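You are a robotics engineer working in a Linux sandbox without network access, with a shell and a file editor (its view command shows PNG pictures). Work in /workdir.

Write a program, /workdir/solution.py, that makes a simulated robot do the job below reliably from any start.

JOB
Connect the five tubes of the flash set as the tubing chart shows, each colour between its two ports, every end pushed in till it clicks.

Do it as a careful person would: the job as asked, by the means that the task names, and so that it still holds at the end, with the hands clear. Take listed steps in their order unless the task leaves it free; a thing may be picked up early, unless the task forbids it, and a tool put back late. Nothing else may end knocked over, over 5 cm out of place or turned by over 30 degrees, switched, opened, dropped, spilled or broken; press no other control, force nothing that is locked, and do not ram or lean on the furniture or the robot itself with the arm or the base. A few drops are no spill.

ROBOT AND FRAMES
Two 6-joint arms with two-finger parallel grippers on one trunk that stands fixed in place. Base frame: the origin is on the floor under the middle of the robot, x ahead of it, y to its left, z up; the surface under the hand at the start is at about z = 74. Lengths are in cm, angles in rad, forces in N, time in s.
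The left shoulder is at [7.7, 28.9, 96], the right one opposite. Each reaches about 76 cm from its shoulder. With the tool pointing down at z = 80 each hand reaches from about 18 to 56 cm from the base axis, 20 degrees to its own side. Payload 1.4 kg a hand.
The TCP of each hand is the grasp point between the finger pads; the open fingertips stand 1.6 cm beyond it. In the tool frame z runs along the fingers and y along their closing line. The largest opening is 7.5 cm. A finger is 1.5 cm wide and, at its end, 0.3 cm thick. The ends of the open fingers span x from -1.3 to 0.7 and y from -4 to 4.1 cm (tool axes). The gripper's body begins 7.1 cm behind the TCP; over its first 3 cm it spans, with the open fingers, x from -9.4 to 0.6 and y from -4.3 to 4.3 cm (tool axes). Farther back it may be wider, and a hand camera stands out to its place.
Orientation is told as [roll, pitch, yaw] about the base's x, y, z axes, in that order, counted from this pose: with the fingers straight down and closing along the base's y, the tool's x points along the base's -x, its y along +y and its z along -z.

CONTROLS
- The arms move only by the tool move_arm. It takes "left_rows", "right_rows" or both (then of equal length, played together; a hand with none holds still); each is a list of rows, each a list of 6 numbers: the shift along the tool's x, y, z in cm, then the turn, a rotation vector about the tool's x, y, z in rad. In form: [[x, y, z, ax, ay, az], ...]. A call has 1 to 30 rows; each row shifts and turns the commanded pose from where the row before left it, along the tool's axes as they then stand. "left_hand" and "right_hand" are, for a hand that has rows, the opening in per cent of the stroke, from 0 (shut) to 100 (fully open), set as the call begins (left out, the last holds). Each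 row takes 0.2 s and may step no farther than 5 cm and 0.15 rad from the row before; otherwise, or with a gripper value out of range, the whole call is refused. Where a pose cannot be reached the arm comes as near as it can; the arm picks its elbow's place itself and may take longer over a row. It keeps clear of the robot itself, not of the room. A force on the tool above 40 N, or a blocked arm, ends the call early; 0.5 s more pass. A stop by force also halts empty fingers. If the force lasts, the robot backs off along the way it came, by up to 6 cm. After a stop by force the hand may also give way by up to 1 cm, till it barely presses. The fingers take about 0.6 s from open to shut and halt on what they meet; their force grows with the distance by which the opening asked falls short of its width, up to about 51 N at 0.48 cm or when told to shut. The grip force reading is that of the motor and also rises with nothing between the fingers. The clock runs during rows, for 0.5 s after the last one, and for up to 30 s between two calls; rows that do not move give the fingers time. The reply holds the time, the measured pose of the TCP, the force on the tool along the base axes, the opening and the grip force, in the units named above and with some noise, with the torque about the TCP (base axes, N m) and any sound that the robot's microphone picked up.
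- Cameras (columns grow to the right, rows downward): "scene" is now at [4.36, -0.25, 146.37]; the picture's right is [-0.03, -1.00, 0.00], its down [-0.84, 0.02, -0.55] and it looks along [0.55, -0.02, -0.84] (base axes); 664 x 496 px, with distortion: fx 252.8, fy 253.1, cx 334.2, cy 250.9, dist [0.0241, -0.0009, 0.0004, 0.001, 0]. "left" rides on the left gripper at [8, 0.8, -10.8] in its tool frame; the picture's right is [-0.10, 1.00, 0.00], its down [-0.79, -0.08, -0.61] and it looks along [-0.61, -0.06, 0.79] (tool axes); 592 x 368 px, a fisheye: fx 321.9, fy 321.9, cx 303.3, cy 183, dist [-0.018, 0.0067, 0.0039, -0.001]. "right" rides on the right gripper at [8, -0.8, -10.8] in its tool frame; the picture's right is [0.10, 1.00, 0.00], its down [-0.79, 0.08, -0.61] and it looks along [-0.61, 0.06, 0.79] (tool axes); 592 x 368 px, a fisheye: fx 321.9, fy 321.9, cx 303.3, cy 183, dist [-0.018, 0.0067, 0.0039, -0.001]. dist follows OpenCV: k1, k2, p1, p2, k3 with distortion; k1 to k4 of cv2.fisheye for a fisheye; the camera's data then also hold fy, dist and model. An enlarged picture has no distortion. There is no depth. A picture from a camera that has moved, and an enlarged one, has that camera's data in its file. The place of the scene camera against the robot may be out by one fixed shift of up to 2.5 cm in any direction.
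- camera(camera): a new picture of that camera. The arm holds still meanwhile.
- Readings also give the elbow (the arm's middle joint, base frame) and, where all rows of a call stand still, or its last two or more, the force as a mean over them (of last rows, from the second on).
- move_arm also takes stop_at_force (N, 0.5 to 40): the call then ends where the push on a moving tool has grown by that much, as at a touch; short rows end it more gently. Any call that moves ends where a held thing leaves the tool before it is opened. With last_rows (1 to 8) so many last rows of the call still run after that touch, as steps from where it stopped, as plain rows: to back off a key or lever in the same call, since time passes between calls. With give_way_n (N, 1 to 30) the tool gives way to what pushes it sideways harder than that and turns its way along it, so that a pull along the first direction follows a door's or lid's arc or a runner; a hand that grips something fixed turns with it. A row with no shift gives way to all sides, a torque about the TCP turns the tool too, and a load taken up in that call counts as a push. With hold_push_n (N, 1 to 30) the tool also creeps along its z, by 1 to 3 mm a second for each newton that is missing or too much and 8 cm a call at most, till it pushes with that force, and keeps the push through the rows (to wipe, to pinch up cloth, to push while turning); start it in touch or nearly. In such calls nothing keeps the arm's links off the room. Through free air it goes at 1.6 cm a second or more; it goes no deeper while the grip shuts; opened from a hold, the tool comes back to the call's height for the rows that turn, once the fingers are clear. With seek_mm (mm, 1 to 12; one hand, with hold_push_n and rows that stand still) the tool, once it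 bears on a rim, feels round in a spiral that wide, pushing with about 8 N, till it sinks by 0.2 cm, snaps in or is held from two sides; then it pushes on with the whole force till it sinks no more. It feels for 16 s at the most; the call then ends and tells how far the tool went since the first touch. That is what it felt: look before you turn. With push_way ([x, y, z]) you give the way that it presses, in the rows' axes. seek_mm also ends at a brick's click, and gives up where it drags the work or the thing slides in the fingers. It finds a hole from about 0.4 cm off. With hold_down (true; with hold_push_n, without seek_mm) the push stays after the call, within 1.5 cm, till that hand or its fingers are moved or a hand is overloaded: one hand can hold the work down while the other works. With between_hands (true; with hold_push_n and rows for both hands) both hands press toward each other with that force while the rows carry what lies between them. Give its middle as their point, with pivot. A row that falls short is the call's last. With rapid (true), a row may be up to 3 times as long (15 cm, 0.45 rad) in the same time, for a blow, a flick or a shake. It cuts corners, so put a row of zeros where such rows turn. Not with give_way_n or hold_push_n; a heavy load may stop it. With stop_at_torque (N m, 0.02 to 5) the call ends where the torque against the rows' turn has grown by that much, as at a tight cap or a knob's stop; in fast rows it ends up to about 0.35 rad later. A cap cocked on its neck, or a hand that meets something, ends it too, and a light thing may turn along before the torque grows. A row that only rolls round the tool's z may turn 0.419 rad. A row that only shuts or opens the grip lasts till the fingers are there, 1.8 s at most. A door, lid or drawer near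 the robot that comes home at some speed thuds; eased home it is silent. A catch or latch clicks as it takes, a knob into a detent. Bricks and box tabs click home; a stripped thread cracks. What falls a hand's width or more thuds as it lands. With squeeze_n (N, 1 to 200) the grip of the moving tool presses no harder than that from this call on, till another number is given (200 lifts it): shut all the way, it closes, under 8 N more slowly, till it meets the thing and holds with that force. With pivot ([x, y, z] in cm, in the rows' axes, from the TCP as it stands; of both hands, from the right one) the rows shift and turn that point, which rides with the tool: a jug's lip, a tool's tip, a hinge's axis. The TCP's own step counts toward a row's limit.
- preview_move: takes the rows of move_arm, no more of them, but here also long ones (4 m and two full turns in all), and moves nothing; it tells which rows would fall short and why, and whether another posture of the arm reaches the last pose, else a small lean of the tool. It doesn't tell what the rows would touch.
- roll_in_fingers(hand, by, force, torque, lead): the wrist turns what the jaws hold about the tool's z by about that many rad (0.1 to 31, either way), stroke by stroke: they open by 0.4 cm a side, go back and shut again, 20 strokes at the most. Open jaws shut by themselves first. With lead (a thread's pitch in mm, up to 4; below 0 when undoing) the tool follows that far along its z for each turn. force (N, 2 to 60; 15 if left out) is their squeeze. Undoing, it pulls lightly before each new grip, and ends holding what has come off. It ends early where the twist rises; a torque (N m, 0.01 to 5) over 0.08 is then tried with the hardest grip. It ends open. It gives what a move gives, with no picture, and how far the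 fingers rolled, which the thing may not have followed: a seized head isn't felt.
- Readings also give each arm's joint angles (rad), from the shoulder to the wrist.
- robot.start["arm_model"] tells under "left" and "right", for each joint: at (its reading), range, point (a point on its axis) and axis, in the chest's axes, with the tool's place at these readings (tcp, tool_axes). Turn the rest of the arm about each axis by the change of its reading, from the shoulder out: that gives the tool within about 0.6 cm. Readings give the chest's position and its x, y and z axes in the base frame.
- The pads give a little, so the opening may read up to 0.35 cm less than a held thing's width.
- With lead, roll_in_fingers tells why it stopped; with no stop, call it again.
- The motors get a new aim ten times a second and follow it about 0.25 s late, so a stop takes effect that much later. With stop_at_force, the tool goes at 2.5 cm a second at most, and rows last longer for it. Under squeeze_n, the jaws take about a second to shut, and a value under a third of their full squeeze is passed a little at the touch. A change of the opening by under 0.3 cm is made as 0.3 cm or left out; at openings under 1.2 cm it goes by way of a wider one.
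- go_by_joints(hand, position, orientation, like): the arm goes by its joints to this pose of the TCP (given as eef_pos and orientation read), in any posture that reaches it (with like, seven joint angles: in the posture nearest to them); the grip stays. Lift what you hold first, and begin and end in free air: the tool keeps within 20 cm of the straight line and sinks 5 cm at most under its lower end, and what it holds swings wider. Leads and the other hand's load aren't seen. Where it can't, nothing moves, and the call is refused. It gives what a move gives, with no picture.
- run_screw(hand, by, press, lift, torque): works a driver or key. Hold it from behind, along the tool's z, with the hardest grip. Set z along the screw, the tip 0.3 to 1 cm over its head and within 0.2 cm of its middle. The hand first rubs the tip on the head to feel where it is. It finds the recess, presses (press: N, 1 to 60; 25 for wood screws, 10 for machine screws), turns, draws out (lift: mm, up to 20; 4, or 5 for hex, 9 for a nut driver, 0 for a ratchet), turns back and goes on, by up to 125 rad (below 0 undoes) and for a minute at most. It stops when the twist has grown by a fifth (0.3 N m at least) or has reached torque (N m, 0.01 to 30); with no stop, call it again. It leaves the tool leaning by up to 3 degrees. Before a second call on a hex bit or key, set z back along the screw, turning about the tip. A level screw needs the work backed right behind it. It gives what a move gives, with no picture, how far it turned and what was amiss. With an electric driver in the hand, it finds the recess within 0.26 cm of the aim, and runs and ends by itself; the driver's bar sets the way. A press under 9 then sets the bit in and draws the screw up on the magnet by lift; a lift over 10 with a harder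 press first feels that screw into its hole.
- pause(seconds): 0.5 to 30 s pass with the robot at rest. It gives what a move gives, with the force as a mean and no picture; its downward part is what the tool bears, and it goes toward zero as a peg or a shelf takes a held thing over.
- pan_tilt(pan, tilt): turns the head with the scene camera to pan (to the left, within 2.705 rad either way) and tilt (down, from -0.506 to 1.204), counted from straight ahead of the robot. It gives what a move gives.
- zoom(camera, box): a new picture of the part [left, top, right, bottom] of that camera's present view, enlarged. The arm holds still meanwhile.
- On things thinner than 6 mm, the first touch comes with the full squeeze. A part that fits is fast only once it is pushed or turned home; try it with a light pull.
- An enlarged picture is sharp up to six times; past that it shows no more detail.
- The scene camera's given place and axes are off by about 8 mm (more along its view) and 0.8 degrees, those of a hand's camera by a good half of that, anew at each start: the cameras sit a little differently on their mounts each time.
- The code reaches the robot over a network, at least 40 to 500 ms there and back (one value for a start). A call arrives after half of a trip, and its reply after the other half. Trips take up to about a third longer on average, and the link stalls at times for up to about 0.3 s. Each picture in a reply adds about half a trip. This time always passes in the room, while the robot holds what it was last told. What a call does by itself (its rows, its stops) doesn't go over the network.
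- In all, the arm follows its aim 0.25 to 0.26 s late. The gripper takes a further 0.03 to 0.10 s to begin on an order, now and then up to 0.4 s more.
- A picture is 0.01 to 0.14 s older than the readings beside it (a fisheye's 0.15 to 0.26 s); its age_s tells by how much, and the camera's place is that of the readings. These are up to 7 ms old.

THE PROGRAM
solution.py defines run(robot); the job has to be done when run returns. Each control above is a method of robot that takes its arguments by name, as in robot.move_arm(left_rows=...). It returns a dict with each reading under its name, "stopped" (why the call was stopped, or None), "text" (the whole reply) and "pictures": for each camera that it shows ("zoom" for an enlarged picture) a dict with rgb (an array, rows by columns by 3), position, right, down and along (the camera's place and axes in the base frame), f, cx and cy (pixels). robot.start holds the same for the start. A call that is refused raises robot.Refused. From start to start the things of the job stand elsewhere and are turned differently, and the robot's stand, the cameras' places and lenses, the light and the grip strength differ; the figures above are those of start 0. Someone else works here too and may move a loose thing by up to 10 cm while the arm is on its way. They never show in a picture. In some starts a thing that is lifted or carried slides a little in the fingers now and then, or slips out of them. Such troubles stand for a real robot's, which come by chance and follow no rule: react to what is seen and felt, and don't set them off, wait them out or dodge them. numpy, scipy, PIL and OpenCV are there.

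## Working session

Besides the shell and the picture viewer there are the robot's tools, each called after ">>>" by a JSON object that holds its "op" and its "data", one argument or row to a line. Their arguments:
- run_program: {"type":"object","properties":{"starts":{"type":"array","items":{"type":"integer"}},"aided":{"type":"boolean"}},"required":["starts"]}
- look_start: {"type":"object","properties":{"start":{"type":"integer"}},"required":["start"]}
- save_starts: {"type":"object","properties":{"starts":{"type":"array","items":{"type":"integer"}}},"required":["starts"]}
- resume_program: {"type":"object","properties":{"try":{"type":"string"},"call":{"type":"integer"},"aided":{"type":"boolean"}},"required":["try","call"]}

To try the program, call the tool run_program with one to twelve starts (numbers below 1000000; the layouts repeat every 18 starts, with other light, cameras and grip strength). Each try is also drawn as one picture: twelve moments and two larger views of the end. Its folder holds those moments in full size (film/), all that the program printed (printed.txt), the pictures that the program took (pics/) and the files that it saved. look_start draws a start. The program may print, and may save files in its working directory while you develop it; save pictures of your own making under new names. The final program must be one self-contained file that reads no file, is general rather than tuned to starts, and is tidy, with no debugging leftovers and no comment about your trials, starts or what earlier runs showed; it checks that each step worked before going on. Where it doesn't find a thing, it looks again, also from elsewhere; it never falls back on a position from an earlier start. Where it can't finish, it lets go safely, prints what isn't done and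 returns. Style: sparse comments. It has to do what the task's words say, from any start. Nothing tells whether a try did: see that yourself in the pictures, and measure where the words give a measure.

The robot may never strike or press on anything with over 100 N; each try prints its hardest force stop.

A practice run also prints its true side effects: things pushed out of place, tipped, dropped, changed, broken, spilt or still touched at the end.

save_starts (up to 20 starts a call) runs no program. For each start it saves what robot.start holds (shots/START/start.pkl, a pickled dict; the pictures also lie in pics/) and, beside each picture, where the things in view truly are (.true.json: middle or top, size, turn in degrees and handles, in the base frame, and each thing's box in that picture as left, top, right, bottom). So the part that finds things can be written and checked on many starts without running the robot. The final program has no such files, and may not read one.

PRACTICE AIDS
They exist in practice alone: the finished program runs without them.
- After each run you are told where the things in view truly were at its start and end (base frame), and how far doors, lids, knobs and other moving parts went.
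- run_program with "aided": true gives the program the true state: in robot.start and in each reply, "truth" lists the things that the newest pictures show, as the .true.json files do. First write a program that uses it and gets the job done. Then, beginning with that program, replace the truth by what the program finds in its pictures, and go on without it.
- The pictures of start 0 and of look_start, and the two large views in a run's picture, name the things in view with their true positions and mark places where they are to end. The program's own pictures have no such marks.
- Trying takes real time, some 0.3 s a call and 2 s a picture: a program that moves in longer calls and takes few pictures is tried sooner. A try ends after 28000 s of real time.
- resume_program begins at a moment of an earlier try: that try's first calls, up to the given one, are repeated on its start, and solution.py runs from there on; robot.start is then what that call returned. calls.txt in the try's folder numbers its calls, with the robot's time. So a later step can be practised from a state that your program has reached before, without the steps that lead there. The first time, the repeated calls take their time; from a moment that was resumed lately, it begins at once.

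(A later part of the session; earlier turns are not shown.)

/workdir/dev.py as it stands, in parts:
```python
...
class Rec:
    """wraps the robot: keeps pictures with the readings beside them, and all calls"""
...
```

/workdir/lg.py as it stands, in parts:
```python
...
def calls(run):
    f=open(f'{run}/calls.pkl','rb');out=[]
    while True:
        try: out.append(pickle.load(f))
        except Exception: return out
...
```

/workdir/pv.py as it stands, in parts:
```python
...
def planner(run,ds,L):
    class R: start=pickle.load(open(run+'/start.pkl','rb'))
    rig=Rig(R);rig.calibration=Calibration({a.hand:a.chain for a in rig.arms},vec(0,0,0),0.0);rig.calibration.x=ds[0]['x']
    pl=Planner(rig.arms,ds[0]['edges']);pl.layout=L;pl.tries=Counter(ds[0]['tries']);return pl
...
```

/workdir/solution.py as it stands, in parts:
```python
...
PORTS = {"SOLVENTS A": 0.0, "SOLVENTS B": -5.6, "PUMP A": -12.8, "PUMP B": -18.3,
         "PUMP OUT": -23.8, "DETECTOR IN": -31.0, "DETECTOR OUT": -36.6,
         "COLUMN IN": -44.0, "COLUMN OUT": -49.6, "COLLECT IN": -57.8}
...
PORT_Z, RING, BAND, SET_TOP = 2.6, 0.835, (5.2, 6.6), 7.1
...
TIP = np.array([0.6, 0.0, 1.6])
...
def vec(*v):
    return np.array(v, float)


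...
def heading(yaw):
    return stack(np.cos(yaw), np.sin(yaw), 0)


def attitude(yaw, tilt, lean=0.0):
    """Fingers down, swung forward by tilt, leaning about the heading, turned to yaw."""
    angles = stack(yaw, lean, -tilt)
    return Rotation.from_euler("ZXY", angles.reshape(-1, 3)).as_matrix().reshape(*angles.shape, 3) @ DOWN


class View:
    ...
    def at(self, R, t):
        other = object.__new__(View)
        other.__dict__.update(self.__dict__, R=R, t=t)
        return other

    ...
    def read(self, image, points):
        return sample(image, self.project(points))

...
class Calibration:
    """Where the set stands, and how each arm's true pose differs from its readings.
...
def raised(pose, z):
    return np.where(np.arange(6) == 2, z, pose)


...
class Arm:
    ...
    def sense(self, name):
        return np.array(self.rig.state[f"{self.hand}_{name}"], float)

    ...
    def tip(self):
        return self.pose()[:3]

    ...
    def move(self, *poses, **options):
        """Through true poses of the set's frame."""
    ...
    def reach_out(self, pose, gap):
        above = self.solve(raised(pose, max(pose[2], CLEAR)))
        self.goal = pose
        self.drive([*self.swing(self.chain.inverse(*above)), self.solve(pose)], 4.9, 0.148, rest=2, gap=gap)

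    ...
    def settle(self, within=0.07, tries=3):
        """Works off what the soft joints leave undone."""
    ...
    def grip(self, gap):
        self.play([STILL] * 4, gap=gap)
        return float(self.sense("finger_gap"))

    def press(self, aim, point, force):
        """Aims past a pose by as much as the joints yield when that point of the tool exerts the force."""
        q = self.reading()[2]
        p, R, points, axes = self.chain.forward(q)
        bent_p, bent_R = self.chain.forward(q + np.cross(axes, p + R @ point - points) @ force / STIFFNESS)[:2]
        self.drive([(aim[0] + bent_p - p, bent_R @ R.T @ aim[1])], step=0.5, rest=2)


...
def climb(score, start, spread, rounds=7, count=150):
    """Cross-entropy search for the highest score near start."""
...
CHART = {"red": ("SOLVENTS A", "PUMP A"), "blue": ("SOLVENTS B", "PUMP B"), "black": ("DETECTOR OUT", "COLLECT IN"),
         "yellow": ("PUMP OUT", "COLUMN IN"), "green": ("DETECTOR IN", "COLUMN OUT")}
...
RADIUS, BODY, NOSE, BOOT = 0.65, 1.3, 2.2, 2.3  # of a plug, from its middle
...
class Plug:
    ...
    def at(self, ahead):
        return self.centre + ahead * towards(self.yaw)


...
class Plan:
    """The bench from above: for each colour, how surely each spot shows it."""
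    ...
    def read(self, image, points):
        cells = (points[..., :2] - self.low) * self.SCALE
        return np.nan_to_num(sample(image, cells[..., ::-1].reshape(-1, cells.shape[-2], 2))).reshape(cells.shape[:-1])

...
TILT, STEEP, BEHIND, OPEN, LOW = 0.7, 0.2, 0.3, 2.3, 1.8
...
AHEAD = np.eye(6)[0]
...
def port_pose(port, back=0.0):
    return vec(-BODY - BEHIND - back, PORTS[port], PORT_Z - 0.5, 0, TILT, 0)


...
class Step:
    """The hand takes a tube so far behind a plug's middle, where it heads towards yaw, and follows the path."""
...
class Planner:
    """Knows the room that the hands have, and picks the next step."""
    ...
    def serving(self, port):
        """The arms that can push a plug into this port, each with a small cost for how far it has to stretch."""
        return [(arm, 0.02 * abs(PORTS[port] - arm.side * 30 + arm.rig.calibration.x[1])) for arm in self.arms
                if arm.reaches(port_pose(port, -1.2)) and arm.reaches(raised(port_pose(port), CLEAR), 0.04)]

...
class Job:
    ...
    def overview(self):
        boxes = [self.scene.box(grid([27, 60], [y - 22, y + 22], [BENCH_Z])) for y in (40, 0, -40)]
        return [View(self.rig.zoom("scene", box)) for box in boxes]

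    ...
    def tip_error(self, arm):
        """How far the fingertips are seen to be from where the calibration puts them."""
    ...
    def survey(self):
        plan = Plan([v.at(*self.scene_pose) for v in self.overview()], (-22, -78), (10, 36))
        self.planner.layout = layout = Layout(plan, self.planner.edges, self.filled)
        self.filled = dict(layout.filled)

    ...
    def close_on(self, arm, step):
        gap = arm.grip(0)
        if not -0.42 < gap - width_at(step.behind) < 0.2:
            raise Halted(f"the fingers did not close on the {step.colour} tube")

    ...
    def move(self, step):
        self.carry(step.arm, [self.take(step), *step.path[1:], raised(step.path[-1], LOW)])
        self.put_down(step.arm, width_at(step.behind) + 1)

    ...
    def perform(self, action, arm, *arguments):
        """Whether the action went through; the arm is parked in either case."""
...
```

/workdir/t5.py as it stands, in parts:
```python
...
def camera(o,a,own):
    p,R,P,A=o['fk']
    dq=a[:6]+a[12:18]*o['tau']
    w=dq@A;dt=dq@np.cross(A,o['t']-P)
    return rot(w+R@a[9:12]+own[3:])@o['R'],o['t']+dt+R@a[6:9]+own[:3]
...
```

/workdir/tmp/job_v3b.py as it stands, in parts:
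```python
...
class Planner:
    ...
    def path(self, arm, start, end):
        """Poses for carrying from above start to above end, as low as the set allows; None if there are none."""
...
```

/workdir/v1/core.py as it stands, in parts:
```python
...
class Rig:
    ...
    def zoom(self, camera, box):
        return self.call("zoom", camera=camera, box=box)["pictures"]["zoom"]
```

```bash
cd /workdir && cat dev.py; grep -n "DBG" job.py core.py plan.py scene.py | cut -c1-220; sed -n 470,570p runs/030_start74999/calls.txt | tr '\n' ';'; echo; ls runs/030_start74999/pics | grep json | tr '\n' ' '; cat runs/030_start74999/pics/779_zoom.json
```

```text
import os,pickle,time,sys
from job import *
np.set_printoptions(precision=2,suppress=True,linewidth=220)
class Rec:
    """wraps the robot: keeps pictures with the readings beside them, and all calls"""
    def __init__(s,robot):
        s.r=robot;s.start=robot.start;s.Refused=robot.Refused;s.n=0;s.last=robot.start;s.job=None
        os.makedirs('k',exist_ok=True);s.log=open('calls.pkl','wb')
        pickle.dump(robot.start,open('start.pkl','wb'))
    def __getattr__(s,name):
        def f(**k):
            r=getattr(s.r,name)(**k);s.n+=1
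            if 'left_eef_pos' in r: s.last=r
            fr=sys._getframe();names=[];info={}
            while fr:
                if fr.f_code.co_filename.endswith('job.py'):
                    names.append(fr.f_code.co_name)
                    st=fr.f_locals.get('step')
                    if isinstance(st,Step): info.setdefault('step',{a:(b.hand if a=='arm' else b) for a,b in vars(st).items()})
                fr=fr.f_back
            read={a:b for a,b in s.last.items() if a not in('pictures','text','truth')}
            j=s.job;cal=j.rig.calibration if j else None
            pickle.dump(dict(n=s.n,name=name,fn=names,read=read,aims=[a.aim for a in j.rig.arms] if j else None,x=cal.x.copy() if cal else None),s.log);s.log.flush()
            for key,p in r.get('pictures',{}).items():
                d=dict(p);d['read']=read;d['truth']=r.get('truth');d['info']=info
                d['rgb']=cv2.imencode('.jpg',p['rgb'][...,::-1],[1,97,cv2.IMWRITE_JPEG_SAMPLING_FACTOR,cv2.IMWRITE_JPEG_SAMPLING_FACTOR_444])[1]
                if cal and j.planner:
                    d['x']=cal.x.copy();d['filled']=dict(j.filled);d['scene_pose']=j.scene_pose;d['edges']=j.planner.edges;d['tries']=dict(j.planner.tries)
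                    for a in j.rig.arms:
                        if a.hand==k.get('camera'): d['mount']=a.mount();d['frame']=a.frame()
                pickle.dump(d,open(f"k/{s.n:04d}_{k.get('camera')}_{[n for n in names if n!='overview'][0]}.pkl",'wb'))
            return r
        return f
def run(robot):
    if 'left' not in robot.start.get('pictures',{}):
        robot.start['pictures']={c:robot.camera(camera=c)['pictures'][c] for c in('scene','left','right')}
        if 'arm_model' not in robot.start: robot.start['arm_model']=pickle.load(open('/workdir/runs/016_start17/start.pkl','rb'))['arm_model']
    robot=Rec(robot);robot.job=Job(robot)
    import contextlib,re
    with open('log.txt','w',buffering=1) as f, contextlib.redirect_stdout(f): robot.job.run()
    t=open('log.txt').read()
    print(len(re.findall(r'^\[\d+\]',t,re.M)),'steps',re.findall(r'HALTED .{0,40}|\([A-Z ]+ gone\)|seat \w+| rim|\(nothing to do\)|withdraw halted',t),t.split('\n')[-2])
job.py:69:        print(arm.hand, len(calibration.sightings_of(arm.hand)), len(views), arm.shift, calibration.x[:4], self.planner.edges)  # DBG
job.py:91:        print(*[f"({p} gone)" for p in set(self.filled) - set(layout.filled)], *[f"({p} out {o:.2f})" for p, o in layout.filled.items() if o > PROUD or p not in self.filled], end="")  # DBG
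job.py:115:        print(f" seen {abs(shift):.2f},{turn:.2f}|{score:.2f}", end="")  # DBG
job.py:123:            print(" gap", gap, end="")  # DBG
job.py:137:        print(" down", np.round(arm.tip() - pose[:3], 2), f'F{arm.sense("mean force")[2]:.0f}', end="")  # DBG
job.py:166:        print(" down", np.round(arm.tip() - start[:3], 2), arm.sense("mean force"), end="")  # DBG
job.py:176:            print(f" held p{-np.degrees(axis @ axes[:, 2]):.0f}|{score:.2f}", end="")  # DBG
job.py:245:                print(f" more {arm.tip()[0] - start - clearance - depths[-1]:.2f}", end="")  # DBG
job.py:248:                print(" rim", np.array(depths), end="")  # DBG
job.py:251:        print(f" push {len(depths)}:{depths[-1] if depths else 0:.2f}", *self.rig.sounds, end="")  # DBG
job.py:276:                print("  (withdraw halted)", end="")  # DBG
job.py:288:            import sys, traceback; print(f"\n  HALTED {str(sys.exc_info()[1])[:90]}", "" if sys.exc_info()[0] is Halted else traceback.format_exc(), end="")  # DBG
job.py:292:            print()  # DBG
job.py:307:                print("  (nothing to do)")  # DBG
job.py:310:                print(f"\n[{self.rig.state['time_s']:.0f}] {step.arm.hand[0]} {step.kind} {step.colour} b{step.behind:.1f}", step.path[0, [0, 1, 3]].round(1), step.port if step.kind in ("connect", "seat") else
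plan.py:188:                print(f" {tube.colour[:3]}:{step.kind[:4]} {step.cost:.1f}-{urgency:.0f}", end="")  # DBG
470 943.0 s move_arm;471 945.8 s move_arm;472 947.6 s move_arm;473 949.7 s move_arm;474 950.9 s move_arm;475 952.1 s move_arm;476 953.9 s move_arm;477 955.1 s move_arm;478 956.7 s move_arm;479 958.5 s move_arm;480 960.3 s move_arm;481 962.2 s move_arm;482 964.0 s move_arm;483 966.4 s move_arm;484 968.2 s move_arm;485 969.9 s move_arm;486 971.4 s move_arm;487 977.8 s move_arm;488 978.1 s zoom;489 978.5 s zoom;490 979.0 s zoom;491 987.0 s move_arm;492 987.3 s zoom;493 989.3 s move_arm;494 990.5 s move_arm;495 991.7 s move_arm;496 993.6 s move_arm;497 995.1 s move_arm;498 996.5 s move_arm;499 997.9 s move_arm;500 999.3 s move_arm;501 1000.3 s move_arm;502 1002.0 s move_arm;503 1008.3 s move_arm;504 1008.6 s zoom;505 1009.5 s zoom;506 1011.6 s move_arm;507 1012.8 s move_arm;508 1014.0 s move_arm;509 1015.4 s move_arm;510 1017.0 s move_arm;511 1018.8 s move_arm;512 1020.8 s move_arm;513 1022.6 s move_arm;514 1024.6 s move_arm;515 1026.4 s move_arm;516 1028.2 s move_arm;517 1030.0 s move_arm;518 1031.4 s move_arm;519 1032.8 s move_arm;520 1036.2 s move_arm;521 1038.0 s move_arm;522 1041.0 s move_arm;523 1042.2 s move_arm;524 1043.4 s move_arm;525 1044.6 s move_arm;526 1045.8 s move_arm;527 1047.6 s move_arm;528 1048.9 s move_arm;529 1050.5 s move_arm;530 1052.2 s move_arm;531 1054.0 s move_arm;532 1055.8 s move_arm;533 1057.6 s move_arm;534 1060.2 s move_arm;535 1062.0 s move_arm;536 1063.7 s move_arm;537 1065.1 s move_arm;538 1070.3 s move_arm;539 1070.6 s zoom;540 1071.1 s zoom;541 1071.5 s zoom;542 1082.8 s move_arm;543 1083.1 s zoom;544 1084.8 s move_arm;545 1086.0 s move_arm;546 1087.8 s move_arm;547 1089.2 s move_arm;548 1090.6 s move_arm;549 1092.0 s move_arm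;550 1093.4 s move_arm;551 1094.8 s move_arm;552 1095.8 s move_arm;553 1097.6 s move_arm;554 1101.5 s move_arm;555 1103.1 s move_arm;556 1104.9 s move_arm;557 1106.4 s move_arm;558 1112.5 s move_arm;559 1112.8 s zoom;560 1113.2 s zoom;561 1113.7 s zoom;562 1124.8 s move_arm;563 1125.9 s move_arm;564 1126.3 s zoom;565 1128.0 s move_arm;566 1129.2 s move_arm;567 1131.1 s move_arm;568 1132.5 s move_arm;569 1134.0 s move_arm;570 1135.4 s move_arm;
000_left.json 000_right.json 000_scene.json 004_zoom.json 005_zoom.json 007_zoom.json 010_zoom.json 012_zoom.json 015_zoom.json 017_zoom.json 020_zoom.json 022_zoom.json 025_zoom.json 033_zoom.json 035_zoom.json 038_zoom.json 040_zoom.json 043_zoom.json 045_zoom.json 048_zoom.json 054_zoom.json 055_zoom.json 056_zoom.json 059_zoom.json 076_zoom.json 077_zoom.json 078_zoom.json 081_zoom.json 093_zoom.json 094_zoom.json 131_zoom.json 132_zoom.json 133_zoom.json 136_zoom.json 152_zoom.json 153_zoom.json 154_zoom.json 156_zoom.json 167_zoom.json 168_zoom.json 203_zoom.json 204_zoom.json 205_zoom.json 209_zoom.json 224_zoom.json 225_zoom.json 226_zoom.json 229_zoom.json 243_zoom.json 244_zoom.json 245_zoom.json 248_zoom.json 259_zoom.json 260_zoom.json 293_zoom.json 294_zoom.json 295_zoom.json 297_zoom.json 309_zoom.json 310_zoom.json 341_zoom.json 342_zoom.json 343_zoom.json 346_zoom.json 360_zoom.json 361_zoom.json 362_zoom.json 365_zoom.json 375_zoom.json 376_zoom.json 409_zoom.json 410_zoom.json 411_zoom.json 414_zoom.json 425_zoom.json 426_zoom.json 458_zoom.json 459_zoom.json 460_zoom.json 462_zoom.json 478_zoom.json 479_zoom.json 480_zoom.json 482_zoom.json 496_zoom.json 497_zoom.json 498_zoom.json 501_zoom.json 511_zoom.json 512_zoom.json 541_zoom.json 542_zoom.json 543_zoom.json 545_zoom.json 558_zoom.json 559_zoom.json 594_zoom.json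 595_zoom.json 596_zoom.json 598_zoom.json 614_zoom.json 615_zoom.json 616_zoom.json 620_zoom.json 634_zoom.json 635_zoom.json 636_zoom.json 638_zoom.json 653_zoom.json 654_zoom.json 655_zoom.json 657_zoom.json 670_zoom.json 671_zoom.json 672_zoom.json 674_zoom.json 686_zoom.json 687_zoom.json 716_zoom.json 717_zoom.json 718_zoom.json 720_zoom.json 731_zoom.json 732_zoom.json 743_zoom.json 744_zoom.json 777_zoom.json 778_zoom.json 779_zoom.json {"position": [4.18, -1.08, 146.27], "right": [-0.1221, -0.9925, 0.0], "down": [-0.837, 0.103, -0.5374], "along": [0.5334, -0.0656, -0.8433], "f": 1036.0, "cx": -111.3, "cy": 200.5, "age_s": 0.087}
```

```bash
cd /workdir && cat > probe.py <<'EOF'
"""pull / push test of plugs that are in their ports"""
import pickle,contextlib
from dev import *
def outs(job):
    plan=Plan([v.at(*job.scene_pose) for v in job.overview()],(-22,-78),(10,36));row=[]
    for colour,ports in CHART.items():
        for port in ports:
            (x,y,yaw),score=climb(partial(plan.likeness,colour,z=PORT_Z),[-BODY-0.1,PORTS[port],0],(0.35,0.1,0.05),6,200)
            row.append(f"{colour[:3]} {0.06-BODY-x:5.2f}|{score*100:2.0f}")
    print('   ',*row)
def load(job,colour,port,forces):
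    arm=min(job.planner.serving(port),key=lambda a:a[1])[0]
    step=Step(0,'seat',arm,colour,port,BEHIND,0,port_pose(port,0)[None])
    def act():
        arm.reach_out(raised(step.path[0],7)-2*AHEAD,OPEN)
        pose=step.path[0]-np.r_[job.tip_error(arm),0,0,0]
        arm.move(raised(pose,5),pose,step=1.2,rest=1);arm.settle(0.08);job.close_on(arm,step)
        nose=TIP+attitude(0,TILT).T@vec(BEHIND+NOSE,0,0.5)
        aim,start,ahead=arm.aim,arm.tip()[0],heading(job.rig.calibration.x[3])
        job.rig.sounds.clear();print(colour,port,end=' ')
        for f in forces:
            arm.press(aim,nose,f*ahead)
            print(f"[{f}N d{arm.tip()[0]-start:.2f} F{arm.sense('mean force')@ahead:.1f}]",*job.rig.sounds,end=' ');job.rig.sounds.clear()
        arm.grip(2.6)
    job.perform(act,arm);outs(job)
def run(robot):
    resumed=robot.start['time_s']>100
    if resumed:
        S=pickle.load(open('/workdir/probe_state.pkl','rb'))
        robot.start['pictures']={c:robot.camera(camera=c)['pictures'][c] for c in('scene','left','right')}
        robot.start['arm_model']=S['arm_model']
    robot=Rec(robot);job=robot.job=Job(robot)
    if resumed:
        cal=job.rig.calibration=Calibration({a.hand:a.chain for a in job.rig.arms},S['x'][:3],S['x'][3])
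        cal.x,cal.prior,cal.sightings=S['x'],S['prior'],S['sightings']
        for a,s in zip(job.rig.arms,S['shifts']): a.shift=s
        job.scene_pose=S['scene_pose'];job.planner=Planner(job.rig.arms,S['edges']);job.filled={p:0.0 for p in PORTS};job.survey()
    else:
        with open('log.txt','w',buffering=1) as f, contextlib.redirect_stdout(f): job.run()
        print(open('log.txt').read()[-60:])
        cal=job.rig.calibration
        pickle.dump(dict(arm_model=robot.start['arm_model'],x=cal.x,prior=cal.prior,sightings=cal.sightings,shifts=[a.shift for a in job.rig.arms],
                         scene_pose=job.scene_pose,edges=job.planner.edges),open('state.pkl','wb'))
    outs(job)
    tests=[('yellow',p) for p in CHART['yellow']]+[('green','COLUMN OUT')]
    for c,p in tests: load(job,c,p,(-2,-4,-6,-2))
    if resumed:
        for c,p in tests: load(job,c,p,(4,8,14,18,22,6,0))
EOF
cp solution.py keep_solution.py && echo "import sys; sys.path.insert(0,'/workdir'); from probe import run" > solution.py && python -c "import probe"
```

```text
(no output)
```

>>> {"op": "run_program", "data": {
  "starts": [74999]
}}

```text
start 74999: the program crashed; ended at 1390 s after 710 calls; force stops 0; side effects: none; picture: runs/031_start74999/film.png
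truly, at the start (base frame, cm): red tube middle [43.2, 18.3, 74.3]; red tube end middle [39.0, 33.8, 74.6], turned -165.0 degrees; red tube end middle [47.4, 2.9, 74.6], turned -165.0 degrees; blue tube middle [35.8, -30.9, 74.3]; blue tube end middle [36.3, -14.9, 74.6], turned 178.0 degrees; blue tube end middle [35.4, -46.9, 74.6], turned 179.0 degrees; yellow tube middle [43.0, -27.9, 74.4]; yellow tube end middle [39.9, -8.4, 74.7], turned -85.0 degrees; yellow tube end middle [46.0, -47.4, 74.6], turned 164.0 degrees; green tube middle [33.3, 12.7, 74.3]; green tube end middle [33.8, 31.6, 74.6], turned 179.0 degrees; green tube end middle [32.8, -6.2, 74.6], turned 178.0 degrees; black tube middle [42.2, -13.9, 74.4]; black tube end middle [41.3, 6.3, 74.6], turned 167.0 degrees; black tube end middle [46.5, -33.4, 74.7], turned -70.0 degrees
truly, at the end (base frame, cm): red tube middle [39.0, 15.1, 75.4]; red tube end middle [47.2, 21.8, 76.6], turned 88.0 degrees; red tube end middle [47.2, 9.0, 76.6], turned 128.0 degrees; blue tube middle [39.0, 9.6, 75.8]; blue tube end middle [47.2, 16.2, 76.6], turned -85.0 degrees; blue tube end middle [47.2, 3.5, 76.6], turned -167.0 degrees; yellow tube middle [37.8, -12.7, 75.2]; yellow tube end middle [47.2, -2.0, 76.6], turned -59.0 degrees; yellow tube end middle [47.2, -22.2, 76.6], turned 86.0 degrees; green tube middle [38.1, -18.9, 75.3]; green tube end middle [47.2, -9.2, 76.6], turned 120.0 degrees; green tube end middle [47.2, -27.8, 76.6], turned 87.0 degrees; black tube middle [37.7, -25.7, 75.3]; black tube end middle [47.2, -14.8, 76.6], turned 115.0 degrees; black tube end middle [47.2, -36.0, 76.6], turned -85.0 degrees; mug middle [49.0, -70.0, 77.7], turned -50.0 degrees
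8.3   0. ] PUMP B push 5:0.44
All five tubes are connected.

Traceback (most recent call last):
  File "/workdir/probe.py", line 44, in run
    outs(job)
    ~~~~^^^^^
  File "/workdir/probe.py", line 5, in outs
    plan=Plan([v.at(*job.scene_pose) for v in job.overview()],(-22,-78),(10,36));row=[]
                                              ~~~~~~~~~~~~^^
  File "/workdir/job.py", line 21, in overview
    return [View(self.rig.zoom("scene", box)) for box in boxes]
                 ~~~~~~~~~~~~~^^^^^^^^^^^^^^
  File "/workdir/core.py", line 606, in zoom
    return self.call("zoom", camera=camera, box=box)["pictures"]["zoom"]
           ~~~~~~~~~^^^^^^^^^^^^^^^^^^^^^^^^^^^^^^^^
  File "/workdir/core.py", line 591, in call
    reply = getattr(self.robot, name)(**arguments)
  File "/workdir/dev.py", line 31, in f
    pickle.dump(d,open(f"k/{s.n:04d}_{k.get('camera')}_{[n for n in names if n!='overview'][0]}.pkl",'wb'))
                                                        ~~~~~~~~~~~~~~~~~~~~~~~~~~~~~~~~~~~^^^
IndexError: list index out of range
```

```bash
cd /workdir && sed -i "s/\[n for n in names if n!='overview'\]\[0\]/([n for n in names if n!='overview']+['probe'])[0]/" dev.py && cp runs/031_start74999/state.pkl probe_state.pkl && cut -c1-260 runs/031_start74999/log.txt && python - <<'EOF'
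L=[l.split() for l in open('/workdir/runs/030_start74999/calls.txt')]
t=0;row=[]
for n,s,_,name in L:
    d=float(s)-t;t=float(s)
    row.append('z' if name=='zoom' else f'{d:.1f}')
    if row[-3:]==['z']*3: print(n,' '.join(row));row=[]
EOF
```

```text
left 7 7 [ 0.42 -0.23  0.35] [49.65 22.13 73.33  0.  ] [-18.8 -74.1]

right 7 7 [-0.01  0.23  0.67] [49.28 20.88 73.36 -0.02] [-18.8 -74.1]

 red:move 4.1-0
[94] l move red b0.3 [-9.4 11.7  1.8] [-9.6 25.   0.9  1.8] seen 0.17,0.01|0.97 down [ 0.03 -0.    0.18] F11
 red:conn 0.6-0
[135] l connect red b0.3 [-7.2 -4.4 -1.1] PUMP A seen 0.15,-0.03|0.97 down [-0.04 -0.16  0.16] F12 held p1|0.50 more 0.05 push 7:1.52 snap push 5:0.46
 red:move 5.3-30
[222] l move red b-0.4 [-13.3  12.7   1.5] [-7.9 11.4  1.6  1.8] seen 0.09,-0.01|0.95 down [0.01 0.05 0.29] F5
 red:conn 0.3-30
[258] l connect red b0.3 [-7.8 10.8  1.2] SOLVENTS A seen 0.10,-0.00|0.97 down [-0.09  0.15  0.22] F8 held p1|0.52 more 0.01 push 8:1.61 snap push 5:0.44
 blu:move 6.4--3
[344] l move blue b-0.4 [-12.2 -36.4  -1.6] [-9.2 -4.2 -1.8  4.5] seen 0.23,0.02|0.92 down [0.01 0.06 0.74] F3
 blu:move 7.3--3
[384] l move blue b-0.4 [-9.4 -4.   1.3] [-7.1 -5.7  0.2  1.8] seen 0.18,-0.04|0.97 down [ 0.02 -0.02  0.28] F4
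 blu:conn 3.0--3
[422] l connect blue b0.3 [-9.  -3.3  0.9] SOLVENTS B seen 0.28,0.03|0.97 down [-0.02  0.04  0.31] F5 held p1|0.48 more 0.04 push 6:1.35 snap push 5:0.41
 blu:move 6.0-30
[505] r move blue b7.3 [-14.  -22.9   1.6] [-11.3 -22.3   1.6   1.8] seen 0.20,0.00|0.79 down [0.02 0.03 0.34] F4
 blu:conn 0.6-30
[544] l connect blue b0.3 [-12.3 -29.2  -1.4] PUMP B seen 0.24,-0.02|0.97 down [-0.05  0.02  0.37] F7 held p-0|0.50 more 0.04 push 6:1.42 snap push 5:0.51
 gre:move 5.2-3
[628] r move green b-0.4 [-15.7 -28.5   1.6] [ -8.4 -58.    1.7   1.8] seen 0.30,-0.04|0.92 down [-0.02 -0.14  0.3 ] F9
 gre:conn 0.6--6
[668] r connect green b0.3 [ -8.5 -57.2  -1.4] COLUMN OUT seen 0.40,-0.03|0.96 down [0.01 0.   0.24] F5 held p-1|0.52 more 0.03 push 8:1.39 snap push 5:0.41
 gre:conn 0.5-30
[751] r connect green b0.3 [-14.  -19.8   1.4] DETECTOR IN seen 0.24,0.02|0.97 down [-0.15  0.13  0.34] F8 held p0|0.49 more 0.00 push 8:1.57 snap push 5:0.47
 bla:move 26.6--83 yel:move 23.7--83
[837] r move yellow b0.8 [ -2.6 -68.4  -1.4] [ -9.2 -64.6  -2.    1.8] seen 0.19,-0.02|0.97 down [-0.09 -0.05  0.17] F5
 bla:move 23.8--83 yel:conn 14.7--83
[880] r connect yellow b0.3 [ -8.8 -27.1   1.9] PUMP OUT seen 0.20,-0.01|0.97 down [-0.09  0.11  0.19] F6 held p2|0.51 more 0.06 push 6:1.53 snap push 5:0.52
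 bla:move 18.6--4
[970] r move black b4.3 [ -7.7 -19.6   1.5] [-10.6 -20.2   1.4   1.8] seen 0.00,0.00|0.86 down [ 0.19 -0.01  0.5 ] F6 gap 0.0
  HALTED the fingers did not close on the black tube 
 bla:move 18.6--4
[1006] l move black b-0.4 [ -7.2 -14.8  -1.7] [ -9.8 -15.9  -1.7   4.5] seen 0.25,-0.04|0.85 down [-0.   -0.07  0.27] F4
 bla:conn 9.9--4
[1051] r connect black b0.3 [ -3.1 -54.7  -1.1] COLLECT IN seen 0.11,-0.01|0.76 down [-0.06 -0.05  0.21] F5 held p0|0.46 more 0.01 push 8:1.45 snap push 5:0.40
 bla:conn 1.5-30
[1139] r connect black b0.3 [-11.1 -25.    1.4] DETECTOR OUT seen 0.07,0.00|0.93 down [-0.01 -0.02  0.32] F4 held p-1|0.46 more 0.03 push 7:1.54 snap push 5:0.45
 yel:move 11.6-30
[1223] r move yellow b3.3 [ -8.3 -54.5  -1.5] [ -8.7 -51.   -1.1   1.8] seen 0.10,0.00|0.85 down [ 0.14 -0.03  0.25] F8
 yel:conn 2.2-30
[1260] r connect yellow b0.3 [ -6.7 -53.9  -1. ] COLUMN IN seen 0.08,-0.02|0.97 down [-0.05 -0.15  0.24] F7 held p-0|0.56 more 0.01 push 8:1.61 snap push 5:0.44

[1348] l seat blue b0.3 [ -1.7 -18.3   0. ] PUMP B push 5:0.44
All five tubes are connected.
5 5.1 4.2 z z z
42 7.8 z 3.3 z 2.8 z 3.5 z 3.6 z 2.9 z 3.8 z 5.9 6.8 1.4 6.3 z 3.6 z 2.6 z 3.4 z 3.5 z 3.1 z 3.8 z 4.9 6.8 1.4 z z z
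60 10.4 z 1.8 1.2 2.0 1.4 1.4 1.4 1.3 1.8 3.8 1.8 1.9 1.6 3.6 z z z
107 7.4 z 2.1 1.2 2.1 1.4 1.5 1.3 1.4 2.2 4.1 z z 2.1 1.2 1.6 1.6 1.8 2.1 1.7 1.8 1.8 1.6 1.4 1.4 3.2 1.9 1.8 1.2 1.2 1.2 1.2 1.8 1.2 1.5 1.8 1.8 1.8 1.8 2.6 1.8 1.8 1.4 6.0 z z z
125 8.4 z 1.9 1.1 1.8 1.5 1.4 1.4 1.4 1.9 3.8 1.8 1.8 1.6 5.9 z z z
171 7.8 z 2.0 1.2 2.0 1.4 1.4 1.4 1.4 1.8 4.0 z z 2.1 1.2 1.1 1.5 1.8 2.1 1.9 2.0 1.8 1.8 1.8 1.4 1.4 3.6 1.8 1.8 1.2 1.2 1.9 1.1 1.9 2.0 2.0 2.0 1.9 2.9 1.8 1.8 1.4 5.2 z z z
190 13.4 1.2 z 1.8 1.2 1.2 1.8 1.4 1.5 1.3 1.9 6.4 1.8 1.9 1.5 6.2 z z z
207 10.0 z 1.8 1.2 2.0 1.4 1.4 1.3 1.9 6.0 1.8 1.8 1.6 6.4 z z z
253 12.9 z 2.0 1.2 2.0 1.4 1.5 1.4 1.4 1.4 1.8 6.2 z z 2.1 1.2 1.2 1.2 1.6 1.6 2.0 2.0 2.0 1.8 2.0 1.9 1.4 3.6 2.0 1.8 1.2 1.8 1.2 1.8 2.0 2.0 2.1 1.8 2.8 1.8 2.2 1.4 5.0 z z z
299 8.0 z 2.0 1.1 1.8 1.5 1.4 1.4 1.6 1.0 1.8 6.2 z z 2.1 1.2 1.4 1.7 1.7 1.8 1.8 1.8 1.8 1.6 1.4 1.4 3.3 1.8 1.8 1.2 1.2 2.4 1.2 1.6 1.9 1.8 1.8 1.8 2.6 1.8 1.8 1.5 6.0 z z z
317 13.1 z 1.8 1.2 2.0 1.3 1.4 1.5 1.3 1.9 3.8 1.8 1.8 1.6 5.2 z z z
363 7.2 z 2.0 1.2 1.2 2.0 1.4 1.4 1.4 1.8 4.2 z z 2.1 1.2 1.3 1.2 1.6 1.6 1.9 1.8 1.8 1.9 1.8 1.3 3.0 1.8 1.8 1.3 1.2 1.1 1.8 1.2 1.7 1.8 1.8 1.8 1.8 2.6 1.8 1.7 1.4 6.0 z z z
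410 8.1 1.2 z 2.0 1.2 2.0 1.5 1.4 1.4 1.4 1.0 1.8 4.0 z z 2.2 1.2 1.6 1.6 2.0 2.0 2.0 1.8 1.8 1.8 1.4 1.4 3.5 1.7 1.9 1.2 1.1 1.8 1.2 1.8 2.0 2.0 1.8 1.8 2.7 1.9 1.8 1.4 5.6 z z z
429 12.1 z 1.8 1.3 1.7 1.5 1.5 1.4 1.4 1.4 1.8 4.5 1.7 1.8 1.6 6.2 z z z
447 10.5 z 1.8 2.0 1.4 1.4 1.5 1.4 1.1 1.7 3.9 1.8 1.8 1.7 3.3 z z z
490 14.0 z 1.9 2.0 1.5 1.4 1.4 1.4 1.1 1.7 6.2 z z 2.1 1.2 1.4 1.6 1.8 1.8 1.8 1.7 1.8 1.4 2.8 1.8 2.1 1.2 1.2 1.8 1.2 1.6 1.8 1.8 1.9 1.8 2.4 1.8 1.7 1.5 6.4 z z z
541 8.0 z 2.0 1.2 1.2 1.9 1.5 1.4 1.4 1.4 1.0 1.7 6.3 z z 2.1 1.2 1.2 1.4 1.6 1.8 2.0 1.8 2.0 1.8 1.8 1.8 1.4 1.4 3.4 1.8 3.0 1.2 1.2 1.2 1.2 1.8 1.3 1.6 1.7 1.8 1.8 1.8 2.6 1.8 1.7 1.4 5.2 z z z
561 11.3 z 1.7 1.2 1.8 1.4 1.4 1.4 1.4 1.4 1.0 1.8 3.9 1.6 1.8 1.5 6.1 z z z
580 11.1 1.1 z 1.7 1.2 1.9 1.4 1.5 1.4 1.4 1.8 3.8 1.8 1.9 1.7 6.6 z z z
598 9.4 z 1.8 1.2 1.8 1.4 1.4 1.4 1.4 1.8 3.8 1.6 1.8 1.6 3.7 z z z
615 9.2 z 2.0 1.2 1.8 1.4 1.4 1.4 1.4 1.0 1.0 1.8 1.6 5.6 z z z
660 8.7 z 2.0 1.2 1.8 1.4 1.4 1.4 1.5 1.0 1.8 4.0 z z 2.1 1.2 1.2 1.4 1.8 1.8 2.0 2.0 1.8 1.8 1.8 1.4 3.6 1.8 1.8 1.2 1.8 1.3 1.8 1.8 1.8 1.8 1.8 2.8 1.8 1.8 1.5 4.8 z z z
719 7.9 z 2.2 2.0 1.4 1.5 1.4 1.5 1.0 1.8 6.0 z z 2.2 1.3 1.2 1.1 1.6 1.6 1.8 1.8 1.8 1.6 z z 2.1 1.2 1.2 1.6 1.7 1.8 1.8 1.8 1.9 1.8 1.8 1.4 3.3 1.8 1.8 1.3 1.3 1.2 1.2 1.8 1.2 1.6 1.8 1.8 1.8 1.7 2.6 1.9 1.8 1.5 5.8 z z z
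```

>>> {"op": "resume_program", "data": {
  "try": "030_start74999",
  "call": 716
}}

```text
start 74999: the program ran to its end; ended at 1635 s after 118 calls; force stops 1, the hardest at 40 N; side effects: none; picture: runs/032_start74999/film.png
truly, at the start (base frame, cm): red tube middle [43.2, 18.3, 74.3]; red tube end middle [39.0, 33.8, 74.6], turned -165.0 degrees; red tube end middle [47.4, 2.9, 74.6], turned -165.0 degrees; blue tube middle [35.8, -30.9, 74.3]; blue tube end middle [36.3, -14.9, 74.6], turned 178.0 degrees; blue tube end middle [35.4, -46.9, 74.6], turned 179.0 degrees; yellow tube middle [43.0, -27.9, 74.4]; yellow tube end middle [39.9, -8.4, 74.7], turned -85.0 degrees; yellow tube end middle [46.0, -47.4, 74.6], turned 164.0 degrees; green tube middle [33.3, 12.7, 74.3]; green tube end middle [33.8, 31.6, 74.6], turned 179.0 degrees; green tube end middle [32.8, -6.2, 74.6], turned 178.0 degrees; black tube middle [42.2, -13.9, 74.4]; black tube end middle [41.3, 6.3, 74.6], turned 167.0 degrees; black tube end middle [46.5, -33.4, 74.7], turned -70.0 degrees
truly, at the end (base frame, cm): red tube middle [39.0, 15.1, 75.3]; red tube end middle [47.2, 21.8, 76.6], turned -38.0 degrees; red tube end middle [47.2, 9.0, 76.6], turned 89.0 degrees; blue tube middle [38.9, 9.6, 75.6]; blue tube end middle [47.2, 16.2, 76.6], turned -96.0 degrees; blue tube end middle [47.2, 3.5, 76.6], turned -56.0 degrees; yellow tube middle [39.1, -15.0, 75.4]; yellow tube end middle [47.2, -2.0, 76.6], turned 83.0 degrees; yellow tube end middle [47.2, -22.2, 76.7], turned -61.0 degrees; green tube middle [38.6, -20.3, 75.3]; green tube end middle [47.2, -9.2, 76.6], turned -12.0 degrees; green tube end middle [47.2, -27.8, 76.6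], turned 57.0 degrees; black tube middle [38.4, -25.1, 75.3]; black tube end middle [47.2, -14.8, 76.6], turned 91.0 degrees; black tube end middle [47.2, -36.0, 76.6], turned 90.0 degrees; mug middle [49.0, -70.0, 77.7], turned -50.0 degrees
    red -0.04|89 red -0.02|94 blu -0.04|97 blu -0.05|97 bla  0.04|84 bla -0.06|84 yel  0.02|89 yel  0.02|87 gre -0.04|97 gre -0.02|97
yellow PUMP OUT [-2N d-0.12 F0.8] [-4N d-0.24 F2.2] [-6N d-0.31 F2.8] [-2N d-0.11 F-0.4] 
    red -0.04|89 red -0.02|94 blu -0.05|97 blu -0.05|97 bla  0.03|84 bla -0.06|84 yel  0.02|90 yel  0.03|87 gre -0.02|97 gre -0.03|97
yellow COLUMN IN [-2N d-0.07 F3.9] [-4N d-0.17 F5.2] [-6N d-0.23 F6.8] [-2N d-0.07 F3.8] 
    red -0.05|89 red -0.02|94 blu -0.05|97 blu -0.05|97 bla  0.02|84 bla -0.06|84 yel  0.02|89 yel  0.08|80 gre -0.04|97 gre -0.03|97
green COLUMN OUT [-2N d-0.05 F1.8] [-4N d-0.12 F2.6] [-6N d-0.19 F6.6] [-2N d-0.07 F3.3] 
    red -0.05|89 red -0.02|94 blu -0.05|97 blu -0.05|97 bla  0.03|84 bla -0.06|84 yel  0.02|90 yel  0.08|80 gre -0.04|97 gre -0.02|97
yellow PUMP OUT [4N d0.17 F-8.0] [8N d0.36 F-9.0] [14N d0.56 F-15.3] [18N d0.65 F-16.7] [22N d0.79 F-19.5] [6N d0.28 F-5.4] [0N d0.03 F-1.1] 
    red -0.06|89 red -0.01|94 blu -0.05|97 blu -0.05|97 bla  0.03|84 bla -0.06|84 yel  0.01|88 yel  0.08|80 gre -0.04|97 gre -0.03|97
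yellow COLUMN IN [4N d0.13 F-2.6] [8N d0.26 F-4.4] [14N d0.43 F-8.0] [18N d0.61 F-11.8] [22N d0.73 F-12.7] [6N d0.25 F-2.9] [0N d0.09 F-0.3] 
    red -0.05|89 red -0.02|94 blu -0.05|97 blu -0.05|97 bla  0.03|84 bla -0.06|84 yel -0.00|89 yel -0.02|81 gre -0.04|97 gre -0.03|97
green COLUMN OUT [4N d0.17 F-5.1] [8N d0.26 F-9.7] [14N d0.45 F-11.8] [18N d0.55 F-10.5] [22N d0.68 F-12.9] [6N d0.21 F-6.3] [0N d0.04 F-3.1] 
    red -0.05|89 red -0.02|94 blu -0.04|97 blu -0.05|97 bla  0.03|83 bla -0.07|85 yel  0.01|89 yel -0.02|82 gre -0.04|97 gre -0.03|96
```

```bash
cd /workdir && sed -n 598,615p runs/030_start74999/calls.txt | tr '\n' ';' && cat > solution.py <<'EOF'
from PIL import Image
def run(robot):
    print(robot.start.get('stopped')); print(robot.start['text'][:1500])
    for c in ('left','right'):
        Image.fromarray(robot.camera(camera=c)['pictures'][c]['rgb']).save(f'my_{c}.png')
    Image.fromarray(robot.zoom(camera='scene',box=[170,200,500,340])['pictures']['zoom']['rgb']).save('my_scene.png')
EOF
```

```text
598 1191.0 s zoom;599 1200.2 s move_arm;600 1200.4 s zoom;601 1202.4 s move_arm;602 1203.6 s move_arm;603 1205.4 s move_arm;604 1206.8 s move_arm;605 1208.2 s move_arm;606 1209.6 s move_arm;607 1211.0 s move_arm;608 1212.0 s move_arm;609 1213.0 s move_arm;610 1214.8 s move_arm;611 1216.4 s move_arm;612 1222.0 s move_arm;613 1222.3 s zoom;614 1222.7 s zoom;615 1223.1 s zoom;
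```

>>> {"op": "resume_program", "data": {
  "try": "030_start74999",
  "call": 609
}}

```text
start 74999: the program ran to its end; ended at 1215 s after 3 calls; force stops 1, the hardest at 40 N; side effects: flash black b is still touched; picture: runs/033_start74999/film.png
truly, at the start (base frame, cm): red tube middle [43.2, 18.3, 74.3]; red tube end middle [39.0, 33.8, 74.6], turned -165.0 degrees; red tube end middle [47.4, 2.9, 74.6], turned -165.0 degrees; blue tube middle [35.8, -30.9, 74.3]; blue tube end middle [36.3, -14.9, 74.6], turned 178.0 degrees; blue tube end middle [35.4, -46.9, 74.6], turned 179.0 degrees; yellow tube middle [43.0, -27.9, 74.4]; yellow tube end middle [39.9, -8.4, 74.7], turned -85.0 degrees; yellow tube end middle [46.0, -47.4, 74.6], turned 164.0 degrees; green tube middle [33.3, 12.7, 74.3]; green tube end middle [33.8, 31.6, 74.6], turned 179.0 degrees; green tube end middle [32.8, -6.2, 74.6], turned 178.0 degrees; black tube middle [42.2, -13.9, 74.4]; black tube end middle [41.3, 6.3, 74.6], turned 167.0 degrees; black tube end middle [46.5, -33.4, 74.7], turned -70.0 degrees
truly, at the end (base frame, cm): red tube middle [39.0, 15.1, 75.3]; red tube end middle [47.2, 21.8, 76.6], turned -38.0 degrees; red tube end middle [47.2, 9.0, 76.6], turned 89.0 degrees; blue tube middle [38.9, 9.6, 75.6]; blue tube end middle [47.2, 16.2, 76.6], turned -96.0 degrees; blue tube end middle [47.2, 3.5, 76.6], turned -56.0 degrees; yellow tube middle [38.9, -15.2, 75.4]; yellow tube end middle [47.1, -2.1, 76.6], turned 91.0 degrees; yellow tube end middle [47.1, -22.3, 76.6], turned -62.0 degrees; green tube middle [38.2, -19.4, 75.3]; green tube end middle [47.2, -9.3, 76.6], turned -163.0 degrees; green tube end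 middle [47.2, -27.8, 76.6], turned 109.0 degrees; black tube middle [35.8, -19.6, 74.7]; black tube end middle [40.5, -0.9, 74.9], turned -175.0 degrees; black tube end middle [38.4, -36.8, 74.7], turned 48.0 degrees; mug middle [49.0, -70.0, 77.7], turned -50.0 degrees
stopped in row 1 (right hand): the force on the tool passed its limit at 40 N (the readings are from after the stop); the commanded pose is now the measured one
time_s: 1213.0
left_eef_pos: [18.28, 53.61, 99.77]
left_orientation: [0.0, 0.006, 1.103]
left_contact_force: [-1.8, 0.5, -0.6]
left_mean force: [-0.22, 0.4, 0.41]
left_torque: [0.01, -0.04, 0.02]
left_finger_gap: 2.64
left_grip_force: 0.0
left_joint angles: [-1.093, 0.15, 0.0, 1.593, 1.401, 1.571, 0.01]
left_elbow: [8.7, 35.3, 122.1]
right_eef_pos: [37.74, -36.41, 75.79]
right_orientation: [-0.014, -0.735, -0.686]
right_contact_force: [0.3, -0.5, 1.3]
right_mean force: [-9.1, 5.22, 18.87]
right_torque: [-0.01, 0.12, -0.04]
right_finger_gap: 1.65
right_grip_force: 4.8
right_joint angles: [-0.049, 0.387, 0.0, 2.608, -0.475, 1.993, 0.504]
right_elbow: [18.0, -30.59, 120.39]
right joints allow a turn about the tool's z of: [1.571, -2.618]
chest position: [-0.01, 0.01, 96.0]
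chest axes: [[1.0, 0.0, 0.0], [0.0, 1.0, 0.0], [0.0, 0.0, 1.0]]
head pan, tilt: [-0.122, 1.004]
stops so far: 1, the hardest at 40 N
stopped in row 1 (right hand): the force on the tool passed its limit at 40 N (the readings are from after the stop); the commanded pose is now the measured one
```

```bash
cd /workdir && cp final_v2.py solution.py && cmp solution.py keep_solution.py && echo restored && python -c "import ast;ast.parse(open('solution.py').read())" && python - <<'EOF'
from PIL import Image
a=Image.open('/workdir/runs/033_start74999/my_right.png');b=Image.open('/workdir/runs/033_start74999/my_scene.png');c=Image.open('/workdir/runs/030_start74999/pics/657_zoom.png')
W=a.width+c.width;im=Image.new('RGB',(max(W,b.width),max(a.height,c.height)+b.height));im.paste(a,(0,0));im.paste(c,(a.width,0));im.paste(b,(0,max(a.height,c.height)));im.save('/workdir/stop_view.png');print(im.size)
EOF
```

```text
restored
(1184, 1090)
```

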